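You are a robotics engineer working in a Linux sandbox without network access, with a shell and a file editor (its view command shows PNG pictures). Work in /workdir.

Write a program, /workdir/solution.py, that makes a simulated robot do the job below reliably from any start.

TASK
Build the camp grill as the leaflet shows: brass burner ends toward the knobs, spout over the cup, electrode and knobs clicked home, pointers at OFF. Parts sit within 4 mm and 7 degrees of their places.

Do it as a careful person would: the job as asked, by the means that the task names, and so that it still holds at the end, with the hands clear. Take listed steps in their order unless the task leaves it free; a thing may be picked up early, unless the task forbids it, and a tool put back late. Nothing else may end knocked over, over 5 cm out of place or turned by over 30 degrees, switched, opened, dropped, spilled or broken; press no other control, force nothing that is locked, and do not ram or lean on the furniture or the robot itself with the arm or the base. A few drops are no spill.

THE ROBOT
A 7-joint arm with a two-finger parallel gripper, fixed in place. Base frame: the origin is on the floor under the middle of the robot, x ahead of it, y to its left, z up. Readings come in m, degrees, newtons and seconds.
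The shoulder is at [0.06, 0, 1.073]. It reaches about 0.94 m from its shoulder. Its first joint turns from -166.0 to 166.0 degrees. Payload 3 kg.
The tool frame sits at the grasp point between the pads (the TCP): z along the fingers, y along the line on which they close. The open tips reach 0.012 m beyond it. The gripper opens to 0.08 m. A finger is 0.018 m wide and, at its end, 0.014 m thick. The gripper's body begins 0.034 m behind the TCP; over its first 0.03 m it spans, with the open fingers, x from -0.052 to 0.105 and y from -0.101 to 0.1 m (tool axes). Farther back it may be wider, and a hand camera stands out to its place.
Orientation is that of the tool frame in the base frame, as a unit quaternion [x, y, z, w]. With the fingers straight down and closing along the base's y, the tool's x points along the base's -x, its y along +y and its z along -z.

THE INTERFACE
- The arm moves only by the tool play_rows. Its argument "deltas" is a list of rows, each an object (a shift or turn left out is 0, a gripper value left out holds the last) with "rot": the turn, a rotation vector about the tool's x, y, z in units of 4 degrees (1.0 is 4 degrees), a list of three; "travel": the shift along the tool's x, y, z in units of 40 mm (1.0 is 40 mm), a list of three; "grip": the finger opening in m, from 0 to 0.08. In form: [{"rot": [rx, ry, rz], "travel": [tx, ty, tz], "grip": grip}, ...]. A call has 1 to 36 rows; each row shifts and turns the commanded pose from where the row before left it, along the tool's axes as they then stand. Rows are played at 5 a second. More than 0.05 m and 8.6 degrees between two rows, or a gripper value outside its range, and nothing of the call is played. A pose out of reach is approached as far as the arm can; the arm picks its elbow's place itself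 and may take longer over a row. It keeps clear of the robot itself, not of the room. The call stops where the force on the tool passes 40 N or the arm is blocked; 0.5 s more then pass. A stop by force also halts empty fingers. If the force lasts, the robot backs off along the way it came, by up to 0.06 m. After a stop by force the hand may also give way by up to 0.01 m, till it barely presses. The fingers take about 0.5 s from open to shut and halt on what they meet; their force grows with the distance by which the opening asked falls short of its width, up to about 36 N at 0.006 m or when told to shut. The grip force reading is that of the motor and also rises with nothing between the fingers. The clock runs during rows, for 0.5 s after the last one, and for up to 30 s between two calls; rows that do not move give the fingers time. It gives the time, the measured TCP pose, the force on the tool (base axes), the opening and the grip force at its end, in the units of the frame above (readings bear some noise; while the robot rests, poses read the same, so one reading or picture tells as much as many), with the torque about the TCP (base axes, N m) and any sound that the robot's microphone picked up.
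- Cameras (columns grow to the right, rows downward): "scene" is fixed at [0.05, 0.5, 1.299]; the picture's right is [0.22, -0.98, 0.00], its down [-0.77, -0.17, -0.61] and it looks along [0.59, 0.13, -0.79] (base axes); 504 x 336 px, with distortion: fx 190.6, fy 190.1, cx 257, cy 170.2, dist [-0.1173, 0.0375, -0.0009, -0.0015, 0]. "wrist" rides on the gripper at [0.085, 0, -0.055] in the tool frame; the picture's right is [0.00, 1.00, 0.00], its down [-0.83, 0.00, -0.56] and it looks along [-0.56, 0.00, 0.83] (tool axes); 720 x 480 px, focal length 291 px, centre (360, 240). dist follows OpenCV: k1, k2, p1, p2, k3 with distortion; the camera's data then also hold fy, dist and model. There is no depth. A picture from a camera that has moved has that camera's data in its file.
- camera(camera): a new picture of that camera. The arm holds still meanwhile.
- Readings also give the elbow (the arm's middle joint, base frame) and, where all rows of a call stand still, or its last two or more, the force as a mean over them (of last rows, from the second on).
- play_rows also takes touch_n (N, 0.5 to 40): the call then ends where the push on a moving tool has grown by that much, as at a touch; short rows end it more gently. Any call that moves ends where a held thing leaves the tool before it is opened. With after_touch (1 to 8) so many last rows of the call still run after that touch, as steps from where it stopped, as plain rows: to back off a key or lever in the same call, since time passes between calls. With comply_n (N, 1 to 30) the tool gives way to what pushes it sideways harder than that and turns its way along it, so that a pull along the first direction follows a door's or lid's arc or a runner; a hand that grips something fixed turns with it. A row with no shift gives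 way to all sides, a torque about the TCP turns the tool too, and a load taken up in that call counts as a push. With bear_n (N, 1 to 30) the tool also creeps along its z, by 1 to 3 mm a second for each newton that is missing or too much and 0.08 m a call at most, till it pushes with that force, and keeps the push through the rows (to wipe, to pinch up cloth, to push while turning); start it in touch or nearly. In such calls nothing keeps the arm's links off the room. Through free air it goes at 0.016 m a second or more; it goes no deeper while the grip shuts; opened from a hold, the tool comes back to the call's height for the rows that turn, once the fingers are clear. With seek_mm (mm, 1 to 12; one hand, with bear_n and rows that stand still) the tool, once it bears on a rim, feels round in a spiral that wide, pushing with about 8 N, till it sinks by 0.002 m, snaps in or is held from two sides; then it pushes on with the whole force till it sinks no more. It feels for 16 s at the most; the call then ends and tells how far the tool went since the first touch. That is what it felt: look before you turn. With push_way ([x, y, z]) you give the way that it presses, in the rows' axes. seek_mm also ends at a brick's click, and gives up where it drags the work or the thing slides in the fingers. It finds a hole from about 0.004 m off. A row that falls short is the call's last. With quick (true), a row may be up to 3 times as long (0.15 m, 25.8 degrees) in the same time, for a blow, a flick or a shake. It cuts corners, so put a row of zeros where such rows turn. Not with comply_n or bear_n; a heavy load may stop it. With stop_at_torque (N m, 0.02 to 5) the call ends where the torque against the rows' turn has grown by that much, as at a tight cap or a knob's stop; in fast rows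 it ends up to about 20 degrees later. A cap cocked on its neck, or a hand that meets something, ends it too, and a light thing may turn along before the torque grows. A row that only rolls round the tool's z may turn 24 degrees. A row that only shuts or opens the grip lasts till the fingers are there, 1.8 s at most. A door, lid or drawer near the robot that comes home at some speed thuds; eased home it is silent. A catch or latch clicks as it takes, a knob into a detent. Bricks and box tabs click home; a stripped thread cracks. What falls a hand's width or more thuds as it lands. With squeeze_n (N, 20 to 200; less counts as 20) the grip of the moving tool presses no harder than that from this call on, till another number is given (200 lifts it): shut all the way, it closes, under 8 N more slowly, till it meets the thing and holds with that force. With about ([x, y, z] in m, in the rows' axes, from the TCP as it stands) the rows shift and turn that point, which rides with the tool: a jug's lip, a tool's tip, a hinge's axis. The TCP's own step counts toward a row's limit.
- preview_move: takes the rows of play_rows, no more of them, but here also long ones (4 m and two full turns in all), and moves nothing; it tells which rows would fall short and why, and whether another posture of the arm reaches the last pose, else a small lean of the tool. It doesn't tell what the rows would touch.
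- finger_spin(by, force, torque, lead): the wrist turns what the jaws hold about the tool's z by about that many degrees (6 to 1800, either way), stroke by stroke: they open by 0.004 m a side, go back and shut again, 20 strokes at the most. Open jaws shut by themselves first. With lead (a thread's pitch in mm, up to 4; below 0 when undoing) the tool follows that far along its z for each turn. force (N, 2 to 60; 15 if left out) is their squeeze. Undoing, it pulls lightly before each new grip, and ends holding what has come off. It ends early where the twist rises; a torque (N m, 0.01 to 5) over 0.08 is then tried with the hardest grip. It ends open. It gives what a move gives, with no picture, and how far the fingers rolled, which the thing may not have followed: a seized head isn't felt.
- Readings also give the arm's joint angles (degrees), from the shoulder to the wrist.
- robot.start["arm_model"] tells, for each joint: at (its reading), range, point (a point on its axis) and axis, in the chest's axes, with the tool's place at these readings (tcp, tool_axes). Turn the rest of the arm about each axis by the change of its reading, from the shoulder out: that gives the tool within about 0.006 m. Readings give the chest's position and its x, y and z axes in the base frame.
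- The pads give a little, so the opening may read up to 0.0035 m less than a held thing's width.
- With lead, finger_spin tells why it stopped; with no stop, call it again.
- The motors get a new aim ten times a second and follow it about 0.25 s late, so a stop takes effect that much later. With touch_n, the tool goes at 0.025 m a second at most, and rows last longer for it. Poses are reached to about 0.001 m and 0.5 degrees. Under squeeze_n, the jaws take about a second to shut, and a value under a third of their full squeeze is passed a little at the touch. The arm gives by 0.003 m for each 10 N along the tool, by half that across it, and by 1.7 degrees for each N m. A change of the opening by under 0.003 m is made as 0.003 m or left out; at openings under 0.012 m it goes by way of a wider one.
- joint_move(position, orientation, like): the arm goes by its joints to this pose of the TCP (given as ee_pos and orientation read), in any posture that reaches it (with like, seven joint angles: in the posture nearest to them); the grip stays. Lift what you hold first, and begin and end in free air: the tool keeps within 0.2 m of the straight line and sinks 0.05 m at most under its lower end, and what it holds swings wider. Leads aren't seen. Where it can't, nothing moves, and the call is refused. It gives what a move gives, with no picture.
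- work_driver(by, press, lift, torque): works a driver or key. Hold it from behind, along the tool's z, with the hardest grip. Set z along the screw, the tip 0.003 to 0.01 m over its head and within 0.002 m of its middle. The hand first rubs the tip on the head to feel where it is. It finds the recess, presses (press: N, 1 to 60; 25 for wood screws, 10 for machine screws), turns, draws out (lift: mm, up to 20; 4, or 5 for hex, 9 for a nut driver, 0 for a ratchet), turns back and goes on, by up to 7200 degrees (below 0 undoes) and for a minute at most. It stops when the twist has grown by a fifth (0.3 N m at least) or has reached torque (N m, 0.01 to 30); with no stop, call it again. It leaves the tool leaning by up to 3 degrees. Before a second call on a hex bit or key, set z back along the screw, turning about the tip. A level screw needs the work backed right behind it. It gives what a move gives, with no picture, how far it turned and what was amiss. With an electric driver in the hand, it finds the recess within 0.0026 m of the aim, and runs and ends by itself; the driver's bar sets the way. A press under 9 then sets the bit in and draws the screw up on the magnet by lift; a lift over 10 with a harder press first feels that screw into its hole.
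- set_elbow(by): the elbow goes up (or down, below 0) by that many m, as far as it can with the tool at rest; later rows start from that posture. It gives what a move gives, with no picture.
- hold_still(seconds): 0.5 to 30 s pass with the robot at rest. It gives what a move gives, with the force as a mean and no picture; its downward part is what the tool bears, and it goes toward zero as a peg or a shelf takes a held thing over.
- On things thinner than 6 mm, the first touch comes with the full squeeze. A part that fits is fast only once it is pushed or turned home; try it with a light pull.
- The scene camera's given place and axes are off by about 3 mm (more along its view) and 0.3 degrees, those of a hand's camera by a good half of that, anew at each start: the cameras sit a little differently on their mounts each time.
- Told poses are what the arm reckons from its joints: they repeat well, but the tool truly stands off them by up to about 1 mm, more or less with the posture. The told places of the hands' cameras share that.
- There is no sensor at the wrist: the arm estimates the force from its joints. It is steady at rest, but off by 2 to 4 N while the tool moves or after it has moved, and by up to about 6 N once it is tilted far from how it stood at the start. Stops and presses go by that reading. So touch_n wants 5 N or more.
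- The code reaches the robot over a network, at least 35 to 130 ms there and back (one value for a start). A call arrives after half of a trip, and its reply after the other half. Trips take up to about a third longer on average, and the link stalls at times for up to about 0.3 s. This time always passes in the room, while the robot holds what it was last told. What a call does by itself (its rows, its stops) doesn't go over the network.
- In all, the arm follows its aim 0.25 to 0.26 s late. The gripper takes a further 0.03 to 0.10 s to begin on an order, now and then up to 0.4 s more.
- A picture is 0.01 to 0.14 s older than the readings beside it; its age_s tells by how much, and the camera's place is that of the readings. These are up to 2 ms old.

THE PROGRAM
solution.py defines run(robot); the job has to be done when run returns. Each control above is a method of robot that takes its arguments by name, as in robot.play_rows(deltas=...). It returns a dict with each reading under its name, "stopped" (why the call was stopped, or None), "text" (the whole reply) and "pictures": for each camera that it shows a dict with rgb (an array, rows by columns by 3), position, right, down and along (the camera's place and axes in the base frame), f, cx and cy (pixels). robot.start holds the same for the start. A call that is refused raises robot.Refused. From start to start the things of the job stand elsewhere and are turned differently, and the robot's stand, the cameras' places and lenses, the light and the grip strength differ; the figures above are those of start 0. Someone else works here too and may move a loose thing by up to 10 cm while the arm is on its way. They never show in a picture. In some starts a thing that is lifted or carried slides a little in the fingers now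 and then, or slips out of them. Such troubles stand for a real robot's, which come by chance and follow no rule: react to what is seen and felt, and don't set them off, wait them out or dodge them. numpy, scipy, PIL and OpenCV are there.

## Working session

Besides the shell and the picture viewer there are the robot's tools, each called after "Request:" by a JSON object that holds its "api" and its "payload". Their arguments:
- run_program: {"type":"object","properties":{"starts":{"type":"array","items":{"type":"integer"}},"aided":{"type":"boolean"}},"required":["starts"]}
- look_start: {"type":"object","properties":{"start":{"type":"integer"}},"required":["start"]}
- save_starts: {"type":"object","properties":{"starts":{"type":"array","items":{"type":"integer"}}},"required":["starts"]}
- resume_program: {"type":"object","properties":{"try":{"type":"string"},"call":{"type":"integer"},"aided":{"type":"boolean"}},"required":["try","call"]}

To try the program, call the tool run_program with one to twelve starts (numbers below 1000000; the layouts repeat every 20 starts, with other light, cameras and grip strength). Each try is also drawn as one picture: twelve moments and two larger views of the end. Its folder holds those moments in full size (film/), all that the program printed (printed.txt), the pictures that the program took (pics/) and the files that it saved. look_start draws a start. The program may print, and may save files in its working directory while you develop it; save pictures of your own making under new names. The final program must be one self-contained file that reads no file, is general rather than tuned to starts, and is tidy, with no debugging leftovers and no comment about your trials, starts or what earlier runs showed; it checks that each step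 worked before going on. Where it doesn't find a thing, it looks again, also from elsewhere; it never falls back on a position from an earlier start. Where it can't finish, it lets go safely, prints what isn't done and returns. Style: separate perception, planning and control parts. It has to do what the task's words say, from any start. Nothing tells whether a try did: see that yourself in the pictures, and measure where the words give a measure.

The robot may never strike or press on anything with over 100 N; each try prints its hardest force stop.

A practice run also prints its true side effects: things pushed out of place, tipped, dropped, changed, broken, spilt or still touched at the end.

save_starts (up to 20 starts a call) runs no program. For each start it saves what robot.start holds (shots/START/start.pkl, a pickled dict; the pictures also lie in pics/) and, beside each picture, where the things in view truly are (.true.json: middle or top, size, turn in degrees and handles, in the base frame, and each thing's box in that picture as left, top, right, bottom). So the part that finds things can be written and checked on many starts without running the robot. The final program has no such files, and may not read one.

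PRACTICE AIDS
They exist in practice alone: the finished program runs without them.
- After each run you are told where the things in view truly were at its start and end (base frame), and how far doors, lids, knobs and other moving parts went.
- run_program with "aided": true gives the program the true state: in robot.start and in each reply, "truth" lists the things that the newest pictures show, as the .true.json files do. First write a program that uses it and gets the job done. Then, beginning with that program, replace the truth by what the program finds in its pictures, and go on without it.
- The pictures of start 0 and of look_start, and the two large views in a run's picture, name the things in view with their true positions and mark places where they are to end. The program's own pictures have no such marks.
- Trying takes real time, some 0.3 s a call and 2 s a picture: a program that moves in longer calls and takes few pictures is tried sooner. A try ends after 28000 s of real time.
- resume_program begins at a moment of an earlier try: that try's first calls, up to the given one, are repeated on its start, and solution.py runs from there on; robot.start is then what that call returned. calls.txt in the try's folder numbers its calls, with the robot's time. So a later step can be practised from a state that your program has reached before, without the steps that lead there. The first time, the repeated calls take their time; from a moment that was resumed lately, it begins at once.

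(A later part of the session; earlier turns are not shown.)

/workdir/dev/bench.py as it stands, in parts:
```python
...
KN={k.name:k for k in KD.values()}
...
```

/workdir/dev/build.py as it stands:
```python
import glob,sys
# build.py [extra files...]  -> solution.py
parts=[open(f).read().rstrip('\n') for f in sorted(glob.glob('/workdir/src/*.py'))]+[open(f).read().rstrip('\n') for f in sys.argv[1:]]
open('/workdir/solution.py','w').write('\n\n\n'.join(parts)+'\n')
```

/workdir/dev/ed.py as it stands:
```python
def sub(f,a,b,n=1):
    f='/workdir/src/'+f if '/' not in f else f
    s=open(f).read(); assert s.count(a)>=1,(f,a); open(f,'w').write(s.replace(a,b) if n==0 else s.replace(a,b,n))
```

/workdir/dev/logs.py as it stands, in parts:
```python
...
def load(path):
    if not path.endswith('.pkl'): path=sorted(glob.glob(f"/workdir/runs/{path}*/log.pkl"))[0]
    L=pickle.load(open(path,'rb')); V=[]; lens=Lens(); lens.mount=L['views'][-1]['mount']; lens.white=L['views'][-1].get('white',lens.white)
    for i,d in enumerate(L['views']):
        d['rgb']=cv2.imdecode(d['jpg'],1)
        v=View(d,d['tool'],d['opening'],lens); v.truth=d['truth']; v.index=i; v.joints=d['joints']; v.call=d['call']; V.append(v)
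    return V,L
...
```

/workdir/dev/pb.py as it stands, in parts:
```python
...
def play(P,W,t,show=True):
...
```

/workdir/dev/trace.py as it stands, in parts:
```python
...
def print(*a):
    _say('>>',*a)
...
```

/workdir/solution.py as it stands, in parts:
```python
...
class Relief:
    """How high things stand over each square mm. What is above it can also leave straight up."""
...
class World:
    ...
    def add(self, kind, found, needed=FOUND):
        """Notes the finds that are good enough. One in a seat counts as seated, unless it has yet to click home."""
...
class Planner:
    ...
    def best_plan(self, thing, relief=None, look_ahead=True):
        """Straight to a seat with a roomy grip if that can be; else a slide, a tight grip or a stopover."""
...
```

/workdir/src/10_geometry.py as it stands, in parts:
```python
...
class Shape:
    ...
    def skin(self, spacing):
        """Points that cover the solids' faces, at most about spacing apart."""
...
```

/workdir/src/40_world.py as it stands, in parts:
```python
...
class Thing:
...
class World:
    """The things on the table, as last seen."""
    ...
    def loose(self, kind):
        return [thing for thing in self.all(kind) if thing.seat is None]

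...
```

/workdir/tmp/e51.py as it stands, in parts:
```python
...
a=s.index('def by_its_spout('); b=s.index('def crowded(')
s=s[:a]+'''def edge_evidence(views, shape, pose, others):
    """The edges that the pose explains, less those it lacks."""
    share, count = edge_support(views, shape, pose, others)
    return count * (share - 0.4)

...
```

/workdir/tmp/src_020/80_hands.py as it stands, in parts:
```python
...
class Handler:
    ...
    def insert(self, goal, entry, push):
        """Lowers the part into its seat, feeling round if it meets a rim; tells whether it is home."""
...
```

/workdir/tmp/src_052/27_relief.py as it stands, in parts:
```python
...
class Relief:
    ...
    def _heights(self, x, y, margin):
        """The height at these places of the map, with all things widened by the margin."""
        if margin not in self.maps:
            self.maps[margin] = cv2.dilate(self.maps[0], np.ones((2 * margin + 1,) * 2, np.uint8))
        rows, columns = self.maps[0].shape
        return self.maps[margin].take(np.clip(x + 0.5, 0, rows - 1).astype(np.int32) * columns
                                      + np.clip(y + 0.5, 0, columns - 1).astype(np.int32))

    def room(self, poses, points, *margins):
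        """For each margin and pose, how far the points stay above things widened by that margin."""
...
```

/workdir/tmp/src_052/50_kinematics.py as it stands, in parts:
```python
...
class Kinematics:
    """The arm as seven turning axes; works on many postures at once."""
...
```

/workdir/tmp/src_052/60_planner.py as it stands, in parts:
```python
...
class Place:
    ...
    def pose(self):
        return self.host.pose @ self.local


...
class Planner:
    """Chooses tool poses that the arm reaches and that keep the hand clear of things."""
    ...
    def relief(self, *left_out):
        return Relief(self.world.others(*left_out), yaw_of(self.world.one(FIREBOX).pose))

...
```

```bash
cd /workdir; cat src/60_planner.py
```

```text
# ----------------------------------------------------------------------------
# Planning: grips, viewpoints and routes
# ----------------------------------------------------------------------------

RELEASE_GAP, MOST_GRIPS = 3.5, 400
FINGER_PLAY = {14: 0.0, 9: 0.2, 5: 0.8, 3: 3.0}     # spare opening before a grip, and its cost


@dataclass(eq=False)
class Place:
    """Where a part may be put: a seat, or a stopover from which it can be gripped better."""
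    host: Thing
    local: np.ndarray
    entry: float = 0.0
    seat: int = None
    cost: float = 0.0
    swing: list = ()            # the tool's way down in the part's frame, if the part is laid over from upended

    @property
    def pose(self):
        return self.host.pose @ self.local


@dataclass
class Plan:
    """How to take a part and where to put it, or else the way to slide it free."""
    grip: Grip
    opening: float
    cost: float
    place: Place = None
    way: list = None


def cost_of(plan):
    return plan.cost if plan else np.inf


def is_roomy(plan):
    return plan is not None and plan.opening > plan.grip.width + 4


def way_out(tool):
    """The steepest direction in which open fingers can leave what lies between them."""
    return unit(UP - tool[2, 1] * tool[:3, 1] - 1e-3 * tool[:3, 2])


def steepness(tools):
    """The cost of tool poses that are not upright; most of it goes to jaws that don't close level."""
    return (1 + tools[..., 2, 2]) + 3 * np.abs(tools[..., 2, 1])


def heading_of(tool):
    return np.degrees(np.arctan2(-tool[0, 1], tool[1, 1]))


def chance_grips(shape, pose):
    """Pinches that would hold a thing however it lies, found by sweeping the pads over it from many sides."""
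    def swept(image, cells):
        return cv2.dilate(image, np.ones((cells, cells), np.uint8))

    points, grips = apply(pose, shape.skin(2)), []
    middle, level_axis = points.mean(0), pose[:3, np.abs(pose[2, :3]).argmin()]
    stride = int(np.clip(np.ptp(shape.hull, axis=0).max() / 30, 2, 6))
    headings = np.degrees(np.arctan2(level_axis[1], level_axis[0])) + np.arange(0, 360, 15)
    for heading, roll, pitch in grid_of(headings, (0, -12, 12, -24, 24), range(-60, 61, 15)):
        tool = shift(*middle) @ turn(z=heading) @ turn(x=roll) @ tool_down(0, pitch)
        local = apply(inverse(tool), points)
        corner = 2 * np.floor(local[:, ::2].min(0) / 2) - 8
        cells = np.round((local[:, ::2] - corner) / 2).astype(int)
        sides = np.full((2, *cells.max(0) + 5), -1e3, np.float32)
        for image, side in zip(sides, SIDES):
            np.maximum.at(image, tuple(cells.T), np.float32(side * local[:, 1]))
        left, right = swept(sides[0], 7), swept(sides[1], 7)
        width, thickness = left + right, swept(sides[0], 2) + swept(sides[1], 2)
        bulge, skew = swept(sides[0], 11) + swept(sides[1], 11) - width, width - swept(thickness, 7)
        x, z = np.meshgrid(*(start + 2 * np.arange(count) for start, count in zip(corner, width.shape)), indexing="ij")
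        spots = np.dstack([x, (right - left) / 2, z - 3])
        tips = (tool[2, 3] + (spots + (0, 0, FINGER_TIP)) @ tool[2, :3]
                - 9 * abs(tool[2, 0]) - (width / 2 + 17) * abs(tool[2, 1]))
        costs = 3 + skew / 2 + np.minimum(width - swept(thickness, 3), 2) / 2 + np.hypot(x, z) / 30
        firm = (width > 2.2) & (width < 70) & (bulge < 0.8) & (skew < 4) & (tips > points[:, 2].min() + 0.8)
        for row in np.flatnonzero(firm.any(1) & (x[:, 0] / 2 % stride == 0)):
            depths = np.flatnonzero(firm[row])
            grips += [Grip(inverse(pose) @ tool @ shift(*spots[row, k]), width[row, k], costs[row, k], doubt=6)
                      for k in {depths[0], depths[costs[row, depths].argmin()]}]
    return grips


def come_to_rest(kind, pose):
    """The thing turned about its middle into the nearest of its rests."""
    top = max((pose[:3, :3] @ rest[2, :3] for rest in kind.rests), key=lambda top: top[2])
    pivot = shift(*apply(pose, kind.shape.middle))
    return pivot @ turn(*righting(top)) @ inverse(pivot) @ pose


def righting(direction):
    """The least turn that makes the direction point up, as a rotation vector."""
    return unit(np.cross(direction, UP)) * np.degrees(np.arccos(np.clip(direction[2], -1, 1)))


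def laying_over(foot, far_end):
    """Tool poses that set a part's far end, told in the tool frame, on the foot and then lay the part down.

    The part pivots in the fingers. Its end is drawn along a little, so that it can't jam on the floor.
    """
    length, hang = np.hypot(*far_end[::2]), np.degrees(np.arctan2(*far_end[::2]))
    angles = np.linspace(20, 88, 10)
    return [shift(*foot) @ shift(drawn) @ turn(y=-angle) @ shift(z=length) @ turn(y=angle) @ tool_down(0, pitch)
            for angle, drawn, pitch in zip(angles, np.linspace(6, -6, 10), np.interp(angles, (40, 88), (hang + 20, 0)))]


def spread(toll, start):
    """The least sum of tolls from the start to each cell of a grid."""
    distance = np.full(toll.shape, np.inf)
    distance[start] = 0
    for _ in range(max(toll.shape)):
        distance = np.minimum(distance, minimum_filter(distance, 3) + toll)
        for axis in range(toll.ndim):
            distance = np.minimum(distance, minimum_filter1d(distance, 3, axis) + 0.7 * toll)
    return distance


def trace_back(distance, end):
    """The cells from the start to the end."""
    way = [np.array(end)]
    while distance[tuple(way[0])] > 0:
        near = np.clip(way[0] + grid_of(*[(-1, 0, 1)] * distance.ndim).astype(int), 0, np.array(distance.shape) - 1)
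        way.insert(0, near[distance[tuple(near.T)].argmin()])
    return way


class Planner:
    """Chooses tool poses that the arm reaches and that keep the hand clear of things."""

    def __init__(self, kinematics, world):
        self.kinematics, self.world = kinematics, world
        self.hand, self.coarse_hand = hand_shape().skin(4), hand_shape().skin(14)
        self.shut_fingers = finger_shape(0.1).skin(2)

    def relief(self, *left_out):
        return Relief(self.world.others(*left_out), yaw_of(self.world.one(FIREBOX).pose))

    def fingers(self, opening):
        return self.shut_fingers + np.sign(self.shut_fingers[:, 1:2]) * (0, opening / 2, 0)

    def body(self, opening, load=None):
        """Points on all that travels with the tool; load is a shape with its pose in the tool frame."""
        points = [self.coarse_hand, self.fingers(opening)[::12]]
        return np.vstack(points + ([apply(load[1], load[0].skin(12))] if load else []))

    def finger_risk(self, relief, tool, opening):
        """How near the fingers come to things at this pose and on their way out."""
        way = way_out(tool)
        poses = [shift(*step * way) @ tool for step in ((0, 15, 30) if way[2] < 0.99 else (0,))]
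        tight = relief.room(poses, self.fingers(opening), 0, 1, 2, 4).min(1) < 0.4
        return np.inf if tight[0] else np.dot((1.0, 0.6, 0.3), tight[1:])

    def hand_risk(self, relief, poses):
        near, far = relief.room(poses, self.hand, 2, 7)
        return np.where(near < 1.5, np.inf, np.clip(1 - far / 8, 0, 1))

    def effort(self, relief, poses):
        """Postures for the poses and their strain, which is endless where the arm can't go."""
        joints, short = self.kinematics.solve(poses)
        _, anchors, _ = self.kinematics.forward(joints)
        blocked = short > 0.5
        for share in (0.0, 0.3, 0.6):
            link = anchors[:, 4] + share * (anchors[:, 3] - anchors[:, 4])
            blocked |= relief.room([shift(*point) for point in link], [(0, 0, 0)], 70)[0] < 75
        return joints, np.where(blocked, np.inf, self.kinematics.strain(joints))

    def _rate(self, relief, poses, costs):
        """Adds the hand's risk and the arm's strain to the costs; also gives the postures."""
        costs = np.where(poses[:, 2, 2] > 0.1, np.inf, costs)
        joints = np.zeros((len(poses), 7))
        for measure in ("hand", "arm"):
            good = np.isfinite(costs)
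            if good.any() and measure == "hand":
                costs[good] += self.hand_risk(relief, poses[good])
            elif good.any():
                joints[good], strain = self.effort(relief, poses[good])
                ways = [shift(*50 * way_out(pose) + 20 * UP) for pose in poses[good]]
                costs[good] += strain + self.effort(relief, ways @ poses[good])[1]
        return costs, joints

    def _rate_grips(self, relief, holds, costs):
        """The same for pairs of a part's pose and a grip, both at rest and tipped up."""
        if any(grip.tilt for _, grip in holds):
            tipped_up = [raised(hanging(pose, grip) @ grip.tool, 30) for pose, grip in holds]
            costs = self._rate(relief, np.array(tipped_up), costs)[0]
        return self._rate(relief, np.array([pose @ grip.tool for pose, grip in holds]), costs)

    def usable(self, thing, grips, relief=None):
        """The likeliest grips that come from above as the thing now lies, and plainly run into nothing."""
        def clear(grip):
            shape, way = thing.kind.shape, way_out(thing.pose @ grip.tool) @ thing.pose[:3, :3]
            fingers = apply(grip.tool, self.fingers(grip.width + 3)[::5])
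            return not shape.holds(apply(grip.tool, self.hand), 3) and (
                shape.holds(fingers, 0) or not any(shape.holds(fingers + back * way, 0) for back in (8, 16, 30)))

        tools = thing.pose @ np.reshape([grip.tool for grip in grips], (-1, 4, 4))
        order = np.argsort(steepness(tools) + [grip.cost for grip in grips], kind="stable")
        order = order[tools[order, 2, 2] < -0.25]
        if relief and len(order) > MOST_GRIPS:
            order = order[relief.room(tools[order], self.coarse_hand, 2)[0] > 1.5]
            order = [k for k in order if relief.room(tools[k], self.fingers(grips[k].width + 3)[::12], 0)[0] > 0.4]
        return [grips[k] for k in order[:MOST_GRIPS] if clear(grips[k])]

    def picks(self, relief, thing, grips):
        """The grips that can be had where the thing lies: (grip, opening, cost, posture)."""
        grips = self.usable(thing, grips, relief)
        if not grips:
            return []
        tools = np.array([thing.pose @ grip.tool for grip in grips])
        options = np.array([[self.finger_risk(relief, tool, min(grip.width + play, 80)) + cost
                             for play, cost in FINGER_PLAY.items()] for grip, tool in zip(grips, tools)])
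        options[np.isinf(options[:, -1])] = np.inf
        openings = np.array(list(FINGER_PLAY))[options.argmin(1)] + [grip.width for grip in grips]
        costs = options.min(1) + steepness(tools) + [
            grip.cost + sum(max(gap(grip.tool, missed.tool)) < 10 for missed in thing.missed) for grip in grips]
        costs, joints = self._rate_grips(relief, [(thing.pose, grip) for grip in grips], costs)
        return [pick for pick in zip(grips, openings, costs, joints) if np.isfinite(pick[2])]

    def plans(self, relief, picks, places):
        """Yields the ways to put a part at one of the places after one of the picks, about best first."""
        pairs = [(pick, place, place.pose @ pick[0].result.tool) for pick, place in product(picks, places)]
        pairs = sorted(((pick[2] + place.cost + steepness(tool), pick, place, tool) for pick, place, tool in pairs
                        if tool[2, 2] < 0.1), key=lambda pair: pair[0])
        for first in range(0, len(pairs), 500):
            costs, picks, places, tools = zip(*pairs[first:first + 500])
            costs = [cost + self.finger_risk(relief, tool, pick[0].result.width + RELEASE_GAP)
                     for cost, pick, tool in zip(costs, picks, tools)]
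            holds = [(place.pose, pick[0].result) for pick, place in zip(picks, places)]
            costs, joints = self._rate_grips(relief, holds, costs)
            costs += np.abs(joints - [pick[3] for pick in picks])[:, 4:].sum(1) / 300
            for k in np.argsort(costs)[:np.isfinite(costs).sum()]:
                yield Plan(*picks[k][:2], costs[k], places[k])

    def seating(self, thing, relief=None):
        """The best plan that takes the thing straight to a free seat, if there is one."""
        kind, relief = thing.kind, relief or self.relief(thing)
        seats = [Place(self.world.one(FIREBOX), pose, kind.entry, seat) for seat in self.world.free_seats(kind)
                 for pose in turned_alike(kind, kind.seats[seat])]
        return next(self.plans(relief, self.picks(relief, thing, kind.grips), seats), None)

    def stands(self, relief, thing):
        """The stands on the grill from which the thing could go on to a seat."""
        kind, firebox = thing.kind, self.world.one(FIREBOX)
        rooms = relief.room([firebox.pose @ stand for stand in kind.stands], kind.shape.skin(6), 3)[0]
        onward = [(stand, self.seating(Thing(kind, firebox.pose @ stand), relief))
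                  for stand, room in zip(kind.stands, rooms) if room > -2 - kind.entry * kind.round]
        return [Place(firebox, pose, kind.entry * kind.round, cost=plan.cost) for stand, plan in onward if plan
                for pose in turned_alike(kind, stand)]

    def open_spots(self, relief, thing):
        """For each tray and the plate, the point of its floor with the most room round it."""
        for host in self.world.things:
            if host.kind.floor and host is not thing and tilt_of(host.pose) < 3:
                xs, ys = np.outer(host.kind.shape.hull.max(0)[:2], np.linspace(-0.7, 0.7, 9))
                points = grid_of(xs, ys, (host.kind.floor,))
                rooms = relief.room([host.pose @ shift(*point) for point in points], [(0, 0, 2)], 20, 30, 40, 55, 70)
                yield host, points[((rooms > 0).sum(0) - np.hypot(*points.T[:2]) / 200).argmax()]

    def lay_downs(self, relief, thing):
        """Open places where the thing can be let go so that it comes to rest as near upright as may be."""
        shape, turns = thing.kind.shape, []
        rests = [(thing.pose[:3, :3] @ rest[2, :3], round(tilt_of(rest))) for rest in thing.kind.rests]
        for tilt in {tilt for _, tilt in rests if tilt < tilt_of(come_to_rest(thing.kind, thing.pose)) + 10}:
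            way = righting(max((top for top, its_tilt in rests if its_tilt == tilt), key=lambda top: top[2]))
            for short in (0, 14, 28, 42)[:2 if tilt and len(rests) > 2 else 4]:
                pose = turn(*way - short * unit(way)) @ thing.pose
                at_rest = come_to_rest(thing.kind, pose)
                fall = apply(resting_on(0, shape, pose) - resting_on(0, shape, at_rest), shape.middle)[2]
                if not short or (np.linalg.norm(way) > short + 10 and fall < 25):
                    turns.append((turn(z=-yaw_of(pose)) @ pose, tilt / 12 + short / 14))
        return [replace(place, local=raised(place.local, fall), cost=place.cost + fall / 2)
                for place in self._open_places(relief, thing, turns) for fall in (0, 6, 14)]

    def _open_places(self, relief, thing, turns):
        """The places at the open spots where the thing has room; turns are its attitudes with their costs."""
        shape = thing.kind.shape
        places = [Place(host, shift(*spot[:2]) @ resting_on(spot[2], shape, turn(z=yaw) @ pose), cost=cost)
                  for host, spot in self.open_spots(relief, thing) for pose, cost in turns for yaw in ALL_ROUND]
        rooms = relief.room([place.pose for place in places], shape.skin(10), 6)[0] if places else []
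        return [place for place, room in zip(places, rooms) if room > -2]

    def turning_over(self, relief, thing, grips):
        """For a long part on its back: take it by one end, stand it on the other and lay it over."""
        def far_end(grip):
            return apply(inverse(grip.tool), shape.middle - (np.sign(grip.tool[0, 3]) * half, 0, 0))

        def cost_of_way(poses):
            return self._rate(relief, np.array(poses), np.zeros(len(poses)))[0].max()

        shape = thing.kind.shape
        half, half_width, _ = np.ptp(shape.hull, axis=0) / 2
        grips = [grip for grip in grips if 8 < half - abs(grip.tool[0, 3]) < 26 and grip.width > 1.8 * half_width
                 and abs(grip.tool[1, 1]) > 0.97 and 0.4 < unit(far_end(grip))[0] < 0.97]
        places = self._open_places(relief, thing, [(frame(), 0)])
        for grip, opening, cost, joints in sorted(self.picks(relief, thing, grips), key=lambda pick: pick[2])[:8]:
            start, way = raised(thing.pose @ grip.tool, 30), laying_over((half, 0, 8), far_end(grip))
            body = self.body(grip.width, (shape, inverse(grip.tool)))
            plans = [Plan(grip, opening, cost + cost_of_way(place.pose @ way)
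                          + abs(wrap(yaw_of(place.pose) - heading_of(start))) / 90, replace(place, swing=way))
                     for place in places]
            for plan in sorted((plan for plan in plans if np.isfinite(plan.cost)), key=cost_of)[:4]:
                routes = self.routes(start, joints, raised(plan.place.pose @ way[0], 40), body, relief)
                if np.isfinite(cost_of_way(routes[0])):
                    return plan
        return None

    def setting_down(self, thing, relief=None, look_ahead=True):
        """The best plan that lays the thing down in an open place from which it can go on, if there is one."""
        kind, relief = thing.kind, relief or self.relief(thing)
        grips = [*kind.grips, *kind.spare_grips, *(chance_grips(kind.shape, thing.pose) if kind is not PLATE else ())]
        if kind.long and tilt_of(thing.pose) > 135 and (plan := self.turning_over(relief, thing, grips)):
            return plan
        tried = []
        for plan in self.plans(relief, self.picks(relief, thing, grips), self.lay_downs(relief, thing)):
            floor = apply(plan.place.host.pose, (0, 0, plan.place.host.kind.floor))[2]
            pose = shift(*apply(plan.place.pose, kind.shape.middle)[:2]) @ resting_on(
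                floor, kind.shape, come_to_rest(kind, plan.place.pose))
            if all(max(gap(pose, other)) > 40 for _, other in tried):
                if not look_ahead or self._goes_on(Thing(kind, pose), relief):
                    return plan
                tried.append((plan, pose))
            if len(tried) == 8:
                break
        return tried[0][0] if tried else None

    def _goes_on(self, thing, relief):
        plan = self.best_plan(thing, relief, False)
        if not (plan and plan.place):
            return False
        return plan.place.host.kind is FIREBOX or tilt_of(plan.place.pose) < tilt_of(thing.pose) - 25

    def best_plan(self, thing, relief=None, look_ahead=True):
        """Straight to a seat with a roomy grip if that can be; else a slide, a tight grip or a stopover."""
        kind, relief = thing.kind, relief or self.relief(thing)
        plan = self.seating(thing, relief)
        if plan and not is_roomy(plan) and kind is SHIELD:
            plan = self.slide(relief, thing) or plan
        if plan is None and kind.stands:
            grips = kind.grips if kind.round else [*kind.grips, *kind.spare_grips]
            plan = next(self.plans(relief, self.picks(relief, thing, grips), self.stands(relief, thing)), None)
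        if plan is None and kind is SHIELD and tilt_of(thing.pose) < 3:
            plan = self.slide(relief, thing)
        return plan or self.setting_down(thing, relief, look_ahead) or self.slide(relief, thing)

    def hindrance(self, thing):
        """The small loose part without which the thing could be gripped much better, if there is one."""
        def distance(part):
            return np.linalg.norm(apply(thing.pose, thing.kind.shape.points) - part.middle, axis=1).min()

        cost = cost_of(self.best_plan(thing))
        for part in sorted(self.world.loose(KNOB) + self.world.loose(CUP), key=distance):
            if part is not thing and distance(part) < 65:
                if cost_of(self.best_plan(thing, self.relief(thing, part))) < cost - 2 and self.setting_down(part):
                    return part
        return None

    def presses(self, relief, thing):
        """A few unlike ways to rest the fingertips on the thing, best first."""
        skin, chosen = apply(thing.pose, thing.kind.shape.skin(3)), []
        top = skin[(skin[:, 2] - 0.3 * np.hypot(*(skin - thing.middle).T[:2])).argmax()]
        on_top = lying(thing.pose, presses_on([top], ALL_ROUND, 2))
        for press in self.usable(thing, [*thing.kind.presses, *on_top]):
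            tool = thing.pose @ press.tool
            if (len(chosen) < 10 and all(np.hypot(*gap(press.tool, other.tool)) > 25 for other in chosen)
                    and relief.room(tool, self.body(press.width), 2)[0, 0] > 0
                    and np.isfinite(self._rate(relief, tool[None], [0.0])[0][0])):
                chosen.append(press)
        return chosen

    def slide(self, relief, thing):
        """For a hemmed-in thing: where to press on it, and its way to a place where it can be gripped."""
        kind, presses = thing.kind, self.presses(relief, thing)
        if not presses:
            return None
        steps = np.arange(-45, 46) * 3.5
        moves, size, start = grid_of(steps, steps, (0,)), (len(steps),) * 2, (len(steps) // 2,) * 2
        rest = Thing(kind, come_to_rest(kind, thing.pose))
        top = thing.pose[:3, :3] @ rest.pose[2, :3]
        if 0.9 < top[2] < 0.998:        # a ramp rides up what it lies on
            moves[:, 2] = np.maximum(0, -moves @ top / top[2])
        poses, skin = np.array([shift(*move) @ thing.pose for move in moves]), kind.shape.skin(14)
        rubbing = np.dot((60, 6, 1), np.array(relief.room(poses, skin, 0, 1, 4)) < -2)
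        near = (rubbing < 60) | (np.linalg.norm(moves, axis=1) < 6)
        ends = poses @ inverse(thing.pose) @ rest.pose
        ends[:, 2, 3] -= relief.room(ends, skin, 0)[0]
        level = (apply(inverse(thing.pose), thing.middle) @ (ends - poses)[:, 2, :3].T + (ends - poses)[:, 2, 3]) > -30
        grips = (self.usable(rest, [*kind.grips, *kind.spare_grips])
                 or self.usable(rest, chance_grips(kind.shape, rest.pose)))
        ways = []
        for press in presses:
            toll = np.full(len(poses), np.inf)
            clear = relief.room(poses[near] @ press.tool, self.body(press.width), 2)[0] > 0
            toll[near] = np.where(clear & level[near], 1 + rubbing[near], np.inf)
            distance = spread(toll.reshape(size), start)
            behind = (moves @ thing.pose[:3, 1] * press.tool[1, 3] < 1) | (kind is not SHIELD)
            reached = np.flatnonzero(np.isfinite(distance.ravel()) & (rubbing < 6) & behind & moves.any(1))
            total = distance.ravel()[reached] + self._cramp(relief, ends[reached], skin, grips[:3])
            for end in reached[np.argsort(total)[:40:8]]:
                if self.picks(relief, Thing(kind, ends[end]), grips):
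                    way = trace_back(distance, np.unravel_index(end, size))
                    way = [inverse(thing.pose) @ poses[np.ravel_multi_index(cell, size)] for cell in way]
                    ways.append(Plan(press, press.width, total[reached == end][0], way=way))
                    break
            if len(ways) > 1:
                break
        return min(ways, key=cost_of, default=None)

    def _cramp(self, relief, poses, skin, grips):
        """For each pose of a thing, how tight the easiest of these grips would be, and how uneven the ground is."""
        best = np.full(len(poses), np.inf)
        for grip in grips:
            rooms = relief.room(poses @ grip.tool, self.body(grip.width + 5), 1, 3, 6, 10)
            best = np.minimum(best, np.dot((1000, 40, 15, 5), np.array(rooms) < 0.3))
        return best + 200 * (relief.room(poses, skin[np.abs(skin[:, 0]) < 8], 0)[0] > 1.5)

    def standoff(self, tool, distance, aside=0):
        """The tool drawn back and to its upper or nearer side, as far as it reaches, with the open hand clear."""
        relief, way = self.relief(), way_out(tool)
        side = tool[:3, 1] * np.sign(tool[:3, 1] @ (5 * UP - unit(tool[:3, 3] * (1, 1, 0))))
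        poses = np.array([shift(*share * (distance * way + aside * side)) @ tool for share in (1, 0.8, 0.6, 0.4)])
        poses[:, 2, 3] += np.maximum(0, 4 - relief.room(poses, self.body(80), 3)[0])
        return poses[np.argmax(self.effort(relief, poses)[1] < 1.5)]

    def viewpoint(self, point, distance, heading, pitch, body):
        """A free tool pose with the point in clear view, as near as may be to the wishes."""
        relief = self.relief()
        ray = NOMINAL_MOUNT[:3, :3] @ unit((0, -0.15, 1))
        wishes = grid_of(np.arange(-180, 180, 15), (0, -15, 15, -30 * np.sign(pitch)), (0, 30, 70, 120))
        poses = np.array([shift(*point) @ tool_down(heading + turned, pitch + leaned)
                          @ shift(*(-NOMINAL_MOUNT[:3, 3] - (distance + back) * ray))
                          for turned, leaned, back in wishes])
        costs = np.abs(wishes) @ (1 / 45, 1 / 25, 1 / 40) + self.effort(relief, poses)[1]
        costs[relief.room(poses, body, 15)[0] < 15] = np.inf
        return poses[costs.argmin()] if np.isfinite(costs.min()) else None

    def routes(self, start, joints, goal, body, relief):
        """Ways from start to goal, lowest first: straight up, across above all things, straight down."""
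        goal_joints = self.kinematics.solve([goal])[0][0]
        expected = (goal_joints - joints) @ (1, 0, 1, 0, 0, 0, -1)
        swing = expected + wrap(heading_of(goal) - heading_of(start) - expected)
        unswung = frame(turn(z=-swing)[:3, :3] @ goal[:3, :3], goal[:3, 3])
        distance, angle = gap(start, unswung)
        shares = np.linspace(0, 1, int(np.clip(max(distance / 20, (angle + abs(swing)) / 8), 2, 30)) + 1)
        inward = unit((self.kinematics.anchors[0] - (start + goal)[:3, 3] / 2) * (1, 1, 0))
        routes = []
        for bow in (0, 80, -80, 160):
            poses = np.array([blend(start, unswung, share) for share in shares])
            poses[:, :3, :3] = [turn(z=share * swing)[:3, :3] for share in shares] @ poses[:, :3, :3]
            poses[:, :3, 3] += np.outer(bow * np.sin(np.pi * shares), inward)
            lack = 12 - relief.room(poses, body, 15)[0]
            level = np.where(lack > 0, poses[:, 2, 3] + lack, 0).max()
            poses[:, 2, 3] = np.maximum(poses[:, 2, 3], level)
            routes.append((poses[:, 2, 3].mean() + abs(bow) / 3, list(poses)))
        return [poses for _, poses in sorted(routes, key=lambda route: route[0])]
```

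```bash
cd /workdir/dev; export OMP_NUM_THREADS=1; python3 mv.py 3 0.7 053_start239:84 053_start239:85 053_start239:86 053_start239:90 053_start239:94 053_start239:99 2>&1 | tail -3; cat pb.py
```

```text
# pb.py [pattern...] : plans for the fallen parts of the saved cases, in a world as it would be at that step
from bench import *
def staged(W,kind):
    fb=W.one(FIREBOX)
    for k in ORDER[:ORDER.index(kind)]:
        W.things=[t for t in W.things if t.kind is not k]+[Thing(k,fb.pose@s,i) for i,s in enumerate(k.seats)]
    W.things=[t for t in W.things if not(t.kind is kind and t.seat is None and (tilt_of(t.pose)>3 or t in W.lying_on(fb)))]
    W.things=[t for t in W.things if not(t.kind.grips and t.seat is None and t.kind is not ELECTRODE and (tilt_of(t.pose)>3 or t in W.lying_on(fb)))]
    return W
def settled(kind,pose):
    r=max(kind.rests,key=lambda r:(pose[:3,:3]@r[2,:3])[2]); top=pose[:3,:3]@r[2,:3]; low=apply(pose,kind.shape.hull)[:,2].min(); m=apply(pose,kind.shape.middle)
    return shift(*m[:2])@resting_on(low,kind.shape,turn(*unit(np.cross(top,UP))*np.degrees(np.arccos(min(1,top[2]))))@pose)
def play(P,W,t,show=True):
    out=[]
    for _ in range(3):
        h=not is_roomy(P.seating(t)) and P.hindrance(t)
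        if h: out.append('clear '+h.kind.name[:4]); W.things.remove(h); continue
        p=P.best_plan(t)
        if p is None: return out+['NOGRIP']
        tool=t.pose@p.grip.tool
        if p.way is not None:
            end=t.pose@p.way[-1]; out.append('slide%.0f'%gap(t.pose,end)[0]); t.pose=end
            t.pose=come_to_rest(t.kind,end); t.pose[2,3]-=P.relief(t).room(t.pose,t.kind.shape.skin(14),0)[0][0]
            continue
        out.append('flip '*bool(len(p.place.swing))+'%s(%.1f w%.0f+%.0f p%.0f)'%('seat' if p.place.seat is not None else p.place.host.kind.name[:7]+'%.0f'%tilt_of(p.place.pose),p.cost,p.grip.width,p.opening-p.grip.width,180-tilt_of(tool)))
        if p.place.seat is not None: return out
        t.pose=p.place.pose if p.place.host.kind is FIREBOX else shift(z=(p.place.host.pose@shift(z=p.place.host.kind.floor))[2,3]-apply(p.place.pose,t.kind.shape.hull)[:,2].min())@settled(t.kind,p.place.pose)
    return out+['LOOP']
def setup(name):
    n=pickle.load(open(f'/workdir/tmp/cases/{name}.pkl','rb')); kind=KN[n['kind']]
    W=World(); W.things=[Thing(KN[k],p,s) for k,p,s in n['world']]; staged(W,kind)
    t=Thing(kind,pickle.load(open(f'/workdir/tmp/true/{name}.pkl','rb')))
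    if kind.round: t.pose=max(turned_alike(kind,t.pose,2),key=lambda p:p[2,1])
    W.things=[o for o in W.things if not(o.kind is kind and overlap(kind.shape,o.pose,t.pose))]+[t]
    return n,W,Planner(Kinematics(*n['arm']),W),t
def one(name):
    n,W,P,t=setup(name); t0=time.process_time(); s=f"{name:9s} {t.kind.name[:5]} T{n['truth']['tilt']:<3d} {apply(inverse(W.one(FIREBOX).pose),t.middle).round().astype(int).tolist()} "
    if crowded(t.kind.shape,t.pose,W.others(t)): return s+'crowded'
    return s+' '.join(play(P,W,t))+' %.0fs'%(time.process_time()-t0)
if __name__=='__main__':
    cv2.setNumThreads(1)
    with mp.Pool(2) as Q:
        for s in Q.imap(one,names(sys.argv[1:])): print(s,flush=True)
```

View /workdir/tmp/a.png

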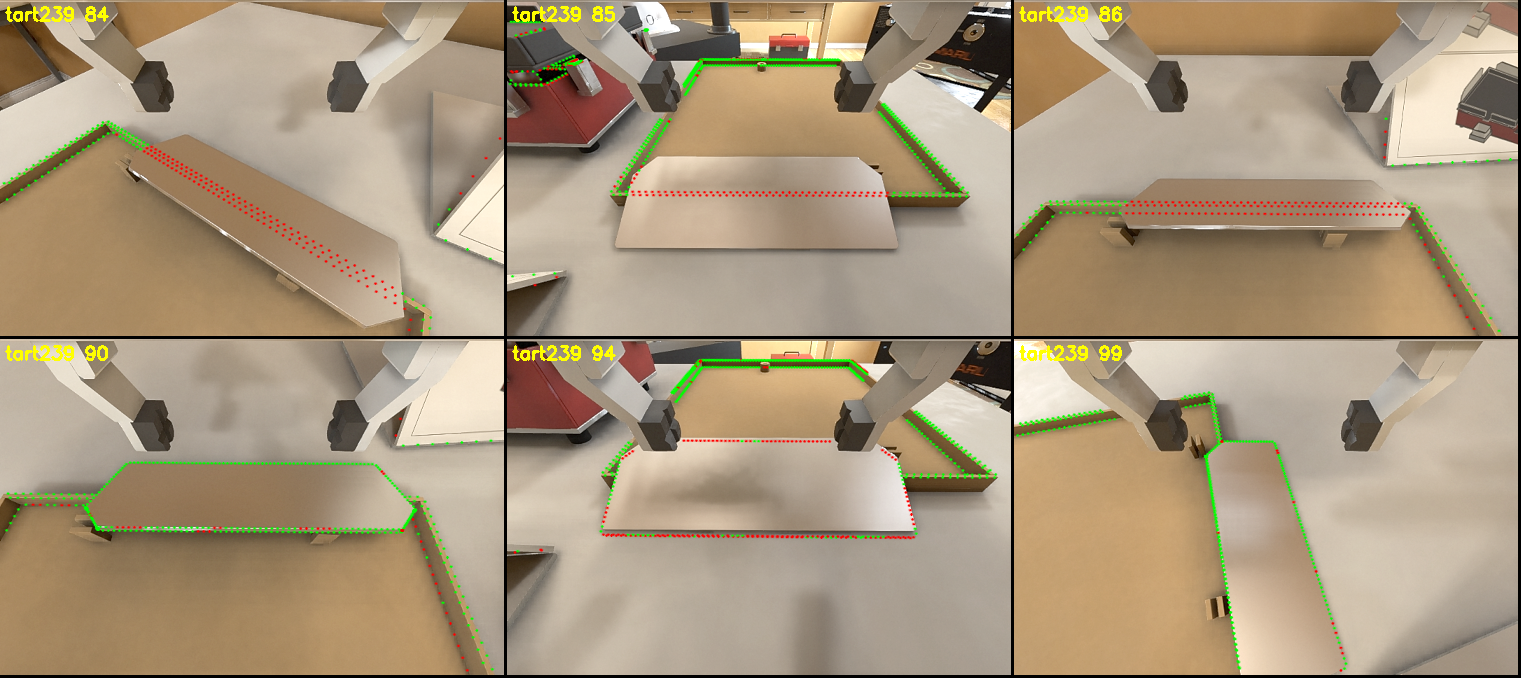

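```bash
cd /workdir; cat src/27_relief.py | sed -n 1,70p; python3 dev/build.py; cd dev; export OMP_NUM_THREADS=1; time python3 pb.py guard shield > ../tmp/pb_before.txt 2>&1; grep -c . ../tmp/pb_before.txt; grep "slide\|NOGRIP\|LOOP" ../tmp/pb_before.txt | cut -c1-170
```

```text
# ----------------------------------------------------------------------------
# Geometry: free space above the table
# ----------------------------------------------------------------------------

class Relief:
    """How high things stand over each square mm. What is above it can also leave straight up."""

    BORDER = 90

    def __init__(self, things, heading):
        local = [(shape, turn(z=-heading) @ pose) for shape, pose in things]
        outline = np.vstack([apply(pose, shape.hull) for shape, pose in local])[:, :2]
        corner = outline.min(0) - self.BORDER
        self.to_map = shift(*-corner) @ turn(z=-heading)
        heights = np.full((outline.max(0) + self.BORDER - corner).astype(int), TABLE_TOP, np.float32)
        for shape, pose in things:
            for planes, corners in zip(shape.planes, shape.corners):
                self._stamp(heights, planes @ inverse(self.to_map @ pose), apply(self.to_map @ pose, corners))
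        self.maps = {0: heights}

    @staticmethod
    def _stamp(heights, planes, corners):
        low, high = np.floor(corners.min(0)).astype(int), np.ceil(corners.max(0)).astype(int) + 1
        x, y = np.ogrid[low[0]:high[0], low[1]:high[1]]
        top, bottom = corners[:, 2].max() + 0 * (x + y), corners[:, 2].min() + 0 * (x + y)
        for a, b, c, d in planes:
            level = (0.3 * np.hypot(a, b) - d - a * x - b * y) / (c if abs(c) > 1e-6 else 1e-6)
            top, bottom = (np.minimum(top, level), bottom) if c > -1e-6 else (top, np.maximum(bottom, level))
        patch = heights[low[0]:high[0], low[1]:high[1]]
        patch[:] = np.maximum(patch, np.where(top >= bottom, top, 0))

    def _heights(self, x, y, margin):
        """The height at these places of the map, with all things widened by the margin."""
        if margin not in self.maps:
            self.maps[margin] = cv2.dilate(self.maps[0], np.ones((2 * margin + 1,) * 2, np.uint8))
        rows, columns = self.maps[0].shape
        return self.maps[margin].take(np.clip(x + 0.5, 0, rows - 1).astype(np.int32) * columns
                                      + np.clip(y + 0.5, 0, columns - 1).astype(np.int32))

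    def room(self, poses, points, *margins):
        """For each margin and pose, how far the points stay above things widened by that margin."""
        poses, points = (self.to_map @ np.reshape(poses, (-1, 4, 4))).astype(np.float32), np.float32(points).T
        rooms = []
        for some in np.array_split(poses, len(poses) * points.shape[1] // 200000 + 1):
            x, y, z = (some[:, :3, :3] @ points + some[:, :3, 3:]).transpose(1, 0, 2)
            rooms.append([(z - self._heights(x, y, margin)).min(1) for margin in margins])
        return np.hstack(rooms)

    def dropped(self, spots, feet, margin, settles):
        """The poses of a body let down over each spot; one that settles tips till it is lowest."""
        centres = np.float32(apply(self.to_map, np.c_[spots, np.zeros(len(spots))])).T
        offsets, feet = np.float32(feet @ self.to_map[:3, :3].T), np.float32(feet)
        lifts = self._heights(offsets[:, :1] + centres[0], offsets[:, 1:2] + centres[1], margin) - feet[:, 2:]
        heights, slopes = lifts.max(0), np.zeros((len(spots), 2), np.float32)
        uneven = np.flatnonzero(np.ptp(lifts + feet[:, 2:], axis=0) > 2 if settles else [])
        lifts, along = lifts[:, uneven], np.float32(np.linalg.svd(feet[:, :2])[2])
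        for step, way in product((0.3, 0.2, 0.1, 0.05, 0.025), (along[0], -along[0], along[1], -along[1])):
            tipped_lifts = lifts - (feet[:, :2] @ (step * way))[:, None]
            lower = tipped_lifts.max(0) < heights[uneven] - 0.1
            lifts[:, lower] = tipped_lifts[:, lower]
            heights[uneven[lower]] = lifts[:, lower].max(0)
            slopes[uneven[lower]] += step * way
        poses = np.tile(np.eye(4), (len(spots), 1, 1))
        poses[:, :3, 3] = np.c_[spots, heights]
        if len(uneven):
            poses[uneven, :3, :3] = Rotation.from_rotvec(np.c_[slopes[uneven, ::-1] * (1, -1), 0 * uneven]).as_matrix()
        return poses
55
025_5_0   long  T66  [-234, 142, 15] slide8 firebox90(6.4 w68+14 p0) seat(5.9 w72+14 p60) 28s
031_1_0   long  T90  [-94, 155, 1] slide102 firebox90(7.6 w68+14 p0) seat(5.7 w72+14 p60) 27s
031_17_1  short T82  [224, 118, 15] slide118 firebox90(6.7 w68+14 p0) seat(5.9 w72+14 p60) 35s
031_1_1   short T87  [221, 118, 16] slide53 firebox90(7.6 w68+14 p0) seat(6.0 w72+14 p60) 31s
real	2m23.394s
user	4m14.384s
sys	0m1.230s
```

```bash
cd /workdir; python3 - <<'E'
import sys; sys.path.insert(0,'/workdir/dev')
from ed import sub
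sub('27_relief.py','''    def dropped(self, spots, feet, margin, settles):
''','''    def unevenness(self, poses, points):
        """For each pose, how much the ground under the points differs in height."""
        poses = self.to_map @ poses
        x, y, _ = (poses[:, :3, :3] @ points.T + poses[:, :3, 3:]).transpose(1, 0, 2)
        return np.ptp(self._heights(x, y, 0), axis=1)

    def dropped(self, spots, feet, margin, settles):
''')
sub('60_planner.py','''        return best + 200 * (relief.room(poses, skin[np.abs(skin[:, 0]) < 8], 0)[0] > 1.5)
''','''        return best + 200 * (relief.unevenness(poses, skin) > 1.5)
''')
E
python3 dev/build.py; cd dev; export OMP_NUM_THREADS=1; cat > ../tmp/pl.py <<'E'
import sys; sys.path.insert(0,'/workdir/dev')
from pb import *
def one(a):
    run,kn,i=a.split(':'); kind=KN[kn]
    L=pickle.load(open(sorted(glob.glob(f'/workdir/runs/{run}*/log.pkl'))[0],'rb')); d=L['views'][int(i)]
    W=World(); W.things=[Thing(KN[k],p,s) for k,p,s in d['world']]
    n=pickle.load(open('/workdir/tmp/cases/025_5_0.pkl','rb')); P=Planner(Kinematics(*n['arm']),W); out=a
    for t in W.loose(kind):
        p0=t.pose.copy(); out+=' | '+' '.join(play(P,W,t)); t.pose=p0
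    return out
if __name__=='__main__':
    with mp.Pool(2) as Q:
        for s in Q.imap(one,sys.argv[1:]): print(s,flush=True)
E
python3 pb.py 025_5_0 031_1_0 031_17_1 031_1_1; python3 ../tmp/pl.py "053_start239:long wind guard:88" "053_start239:long wind guard:99"; grep -n "plan .*', [0-9]*, None)" ../runs/05[123]_*/trace.txt | grep -v "053_start239" | awk -F: '!s[$1]++' | cut -c1-170
```

```text
025_5_0   long  T66  [-234, 142, 15] slide62 firebox90(6.5 w68+14 p0) seat(5.9 w72+14 p60) 28s
031_1_0   long  T90  [-94, 155, 1] slide102 firebox90(7.6 w68+14 p0) seat(5.7 w72+14 p60) 27s
031_17_1  short T82  [224, 118, 15] slide124 firebox90(6.7 w68+14 p0) seat(5.9 w72+14 p60) 35s
031_1_1   short T87  [221, 118, 16] slide114 firebox90(6.8 w68+14 p0) seat(6.0 w72+14 p60) 31s
053_start239:long wind guard:88 | slide59 firebox90(7.4 w68+14 p0) seat(5.8 w72+14 p60)
053_start239:long wind guard:99 | slide45 firebox90(7.7 w68+14 p0) seat(5.8 w72+14 p60)
../runs/051_start224/trace.txt:142:[272|v51] plan flame shield ('12.0 o70.0 w70.0', array([  0. , -14. ,  28.7]), 'h45', 'p0', 13, None)
../runs/051_start225/trace.txt:142:[276|v51] plan flame shield ('12.0 o70.0 w70.0', array([  0. , -14. ,  28.7]), 'h45', 'p0', 13, None)
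../runs/051_start226/trace.txt:85:[189|v35] plan flame shield ('12.7 o70.0 w70.0', array([  0. , -14. ,  28.7]), 'h45', 'p0', 14, None)
../runs/051_start228/trace.txt:88:[192|v36] plan flame shield ('12.7 o70.0 w70.0', array([  0. , -14. ,  28.7]), 'h45', 'p0', 14, None)
../runs/051_start229/trace.txt:149:[285|v52] plan flame shield ('12.0 o70.0 w70.0', array([  0. , -14. ,  28.7]), 'h45', 'p0', 13, None)
../runs/051_start230/trace.txt:7:[45|v11] plan electrode ('63.7 o2.0 w2.0', array([-0.2, 18.3, 21.3]), 'h-0', 'p0', 25, None)
../runs/051_start231/trace.txt:171:[365|v68] plan flame shield ('12.0 o70.0 w70.0', array([  0. , -14. ,  28.7]), 'h45', 'p0', 13, None)
../runs/051_start232/trace.txt:86:[188|v35] plan flame shield ('12.0 o70.0 w70.0', array([  0. , -14. ,  28.7]), 'h45', 'p0', 13, None)
../runs/051_start233/trace.txt:86:[192|v35] plan flame shield ('12.7 o70.0 w70.0', array([  0. , -14. ,  28.7]), 'h45', 'p0', 14, None)
../runs/051_start234/trace.txt:116:[240|v43] plan flame shield ('12.7 o70.0 w70.0', array([  0. , -14. ,  28.7]), 'h45', 'p0', 14, None)
../runs/051_start235/trace.txt:147:[288|v53] plan flame shield ('12.7 o70.0 w70.0', array([  0. , -14. ,  28.7]), 'h45', 'p0', 14, None)
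../runs/052_start227/trace.txt:114:[230|v43] plan flame shield ('12.7 o70.0 w70.0', array([  0. , -14. ,  28.7]), 'h45', 'p0', 14, None)
../runs/052_start231/trace.txt:139:[276|v51] plan flame shield ('12.4 o70.0 w70.0', array([  0. , -14. ,  28.7]), 'h45', 'p0', 14, None)
../runs/052_start236/trace.txt:116:[239|v43] plan flame shield ('12.7 o70.0 w70.0', array([  0. , -14. ,  28.7]), 'h45', 'p0', 14, None)
../runs/052_start237/trace.txt:88:[193|v35] plan flame shield ('12.0 o70.0 w70.0', array([  0. , -14. ,  28.7]), 'h45', 'p0', 13, None)
../runs/052_start238/trace.txt:87:[188|v35] plan flame shield ('12.7 o70.0 w70.0', array([  0. , -14. ,  28.7]), 'h45', 'p0', 14, None)
../runs/052_start239/trace.txt:134:[274|v51] plan flame shield ('12.7 o70.0 w70.0', array([  0. , -14. ,  28.7]), 'h45', 'p0', 14, None)
../runs/052_start240/trace.txt:10:[47|v11] plan electrode ('69.0 o2.0 w2.0', array([-0.2, 18.3, 21.3]), 'h0', 'p0', 4, None)
../runs/052_start241/trace.txt:116:[239|v43] plan flame shield ('12.7 o70.0 w70.0', array([  0. , -14. ,  28.7]), 'h45', 'p0', 14, None)
../runs/052_start242/trace.txt:142:[277|v51] plan flame shield ('12.7 o70.0 w70.0', array([  0. , -14. ,  28.7]), 'h45', 'p0', 14, None)
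../runs/052_start243/trace.txt:86:[195|v35] plan flame shield ('12.7 o70.0 w70.0', array([  0. , -14. ,  28.7]), 'h45', 'p0', 14, None)
../runs/052_start244/trace.txt:141:[274|v51] plan flame shield ('12.0 o70.0 w70.0', array([  0. , -14. ,  28.7]), 'h45', 'p0', 13, None)
../runs/052_start245/trace.txt:147:[285|v52] plan flame shield ('12.0 o70.0 w70.0', array([  0. , -14. ,  28.7]), 'h45', 'p0', 13, None)
../runs/053_start246/trace.txt:88:[193|v35] plan flame shield ('12.0 o70.0 w70.0', array([  0. , -14. ,  28.7]), 'h45', 'p0', 13, None)
../runs/053_start247/trace.txt:115:[237|v43] plan flame shield ('12.7 o70.0 w70.0', array([  0. , -14. ,  28.7]), 'h45', 'p0', 14, None)
../runs/053_start248/trace.txt:92:[194|v35] plan flame shield ('12.7 o70.0 w70.0', array([  0. , -14. ,  28.7]), 'h45', 'p0', 14, None)
../runs/053_start249/trace.txt:146:[280|v52] plan flame shield ('12.0 o70.0 w70.0', array([  0. , -14. ,  28.7]), 'h45', 'p0', 13, None)
../runs/053_start250/trace.txt:7:[47|v11] plan electrode ('1066.8 o2.0 w2.0', array([-0.2, 18.3, 21.3]), 'h0', 'p0', 5, None)
../runs/053_start251/trace.txt:146:[291|v52] plan flame shield ('12.0 o70.0 w70.0', array([  0. , -14. ,  28.7]), 'h45', 'p0', 13, None)
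../runs/053_start252/trace.txt:89:[193|v35] plan flame shield ('12.7 o70.0 w70.0', array([  0. , -14. ,  28.7]), 'h45', 'p0', 14, None)
../runs/053_start253/trace.txt:85:[188|v35] plan flame shield ('12.7 o70.0 w70.0', array([  0. , -14. ,  28.7]), 'h45', 'p0', 14, None)
../runs/053_start254/trace.txt:116:[233|v44] plan flame shield ('12.7 o70.0 w70.0', array([  0. , -14. ,  28.7]), 'h45', 'p0', 14, None)
../runs/053_start255/trace.txt:140:[274|v51] plan flame shield ('12.7 o70.0 w70.0', array([  0. , -14. ,  28.7]), 'h45', 'p0', 14, None)
../runs/053_start256/trace.txt:115:[234|v43] plan flame shield ('12.0 o70.0 w70.0', array([  0. , -14. ,  28.7]), 'h45', 'p0', 13, None)
```

```bash
cd /workdir/dev; export OMP_NUM_THREADS=1; grep -n "Kinematics(" ../src/*.py; cat > ../tmp/sl.py <<'E'
import sys,re; sys.path.insert(0,'/workdir/dev')
from pb import *
import solution as S
old=lambda self,poses,skin: 2*(self.room(poses, skin[np.abs(skin[:, 0]) < 8], 0)[0] > 1.5)
new=S.Relief.unevenness
def one(a):
    f,kn,i=a; kind=KN[kn]
    L=pickle.load(open(f.replace('trace.txt','log.pkl'),'rb')); d=L['views'][int(i)]
    n=pickle.load(open('/workdir/tmp/cases/025_5_0.pkl','rb')); out=f[14:26]+' '+kn
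    for fn in (old,new):
        S.Relief.unevenness=fn
        W=World(); W.things=[Thing(KN[k],p,s) for k,p,s in d['world']]; P=Planner(Kinematics(*n['arm']),W)
        for t in W.loose(kind):
            p=P.best_plan(t)
            if p and p.way is not None: out+=' | %.1f %s'%(p.cost,(t.pose@p.way[-1]-t.pose)[:2,3].round())
            else: out+=' | -'
    return out
if __name__=='__main__':
    A=[]; k=0
    for f in sorted(glob.glob('/workdir/runs/04[03]_*/trace.txt')+glob.glob('/workdir/runs/05[123]_*/trace.txt')):
        seen=set()
        for m in re.finditer(r"\|v(\d+)\] plan (electrode|flame shield|burner|knob|grease cup) .*', \d+, None\)",open(f).read()):
            if m[2] not in seen:
                seen.add(m[2]); k+=1
                if m[2]!='flame shield' or k%6==0: A.append((f,m[2],m[1]))
    with mp.Pool(2) as Q:
        for s in Q.imap(one,A): print(s,flush=True)
E
time python3 ../tmp/sl.py
```

```text
../src/70_arm.py:23:        self.kinematics = Kinematics(robot.start["arm_model"], robot.start["chest position"])
040_start200 electrode | - | -
040_start204 flame shield | 12.0 [-42. -42.] | 12.0 [-42. -42.]
040_start210 electrode | - | -
043_start215 flame shield | 12.7 [-46. -42.] | 12.7 [-46. -42.]
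043_start220 electrode | 75.0 [ 4. 10.] | 75.0 [ 4. 10.]
043_start220 flame shield | 12.7 [-46. -42.] | 12.7 [-46. -42.]
051_start226 flame shield | 12.0 [-42. -42.] | 12.0 [-42. -42.]
051_start230 electrode | 1262.7 [ 4. -7.] | 1262.7 [ 4. -7.]
051_start232 flame shield | 12.7 [-46. -42.] | 12.7 [-46. -42.]
052_start236 flame shield | 12.0 [-42. -42.] | 12.0 [-42. -42.]
052_start240 electrode | 69.0 [ 4. 10.] | 69.0 [ 4. 10.]
052_start241 flame shield | 12.7 [-42. -46.] | 12.7 [-42. -46.]
053_start246 flame shield | 12.7 [-46. -42.] | 12.7 [-46. -42.]
053_start250 electrode | - | -
053_start251 flame shield | 12.0 [-42. -42.] | 12.0 [-42. -42.]
real	0m55.405s
user	1m32.710s
sys	0m1.286s
```

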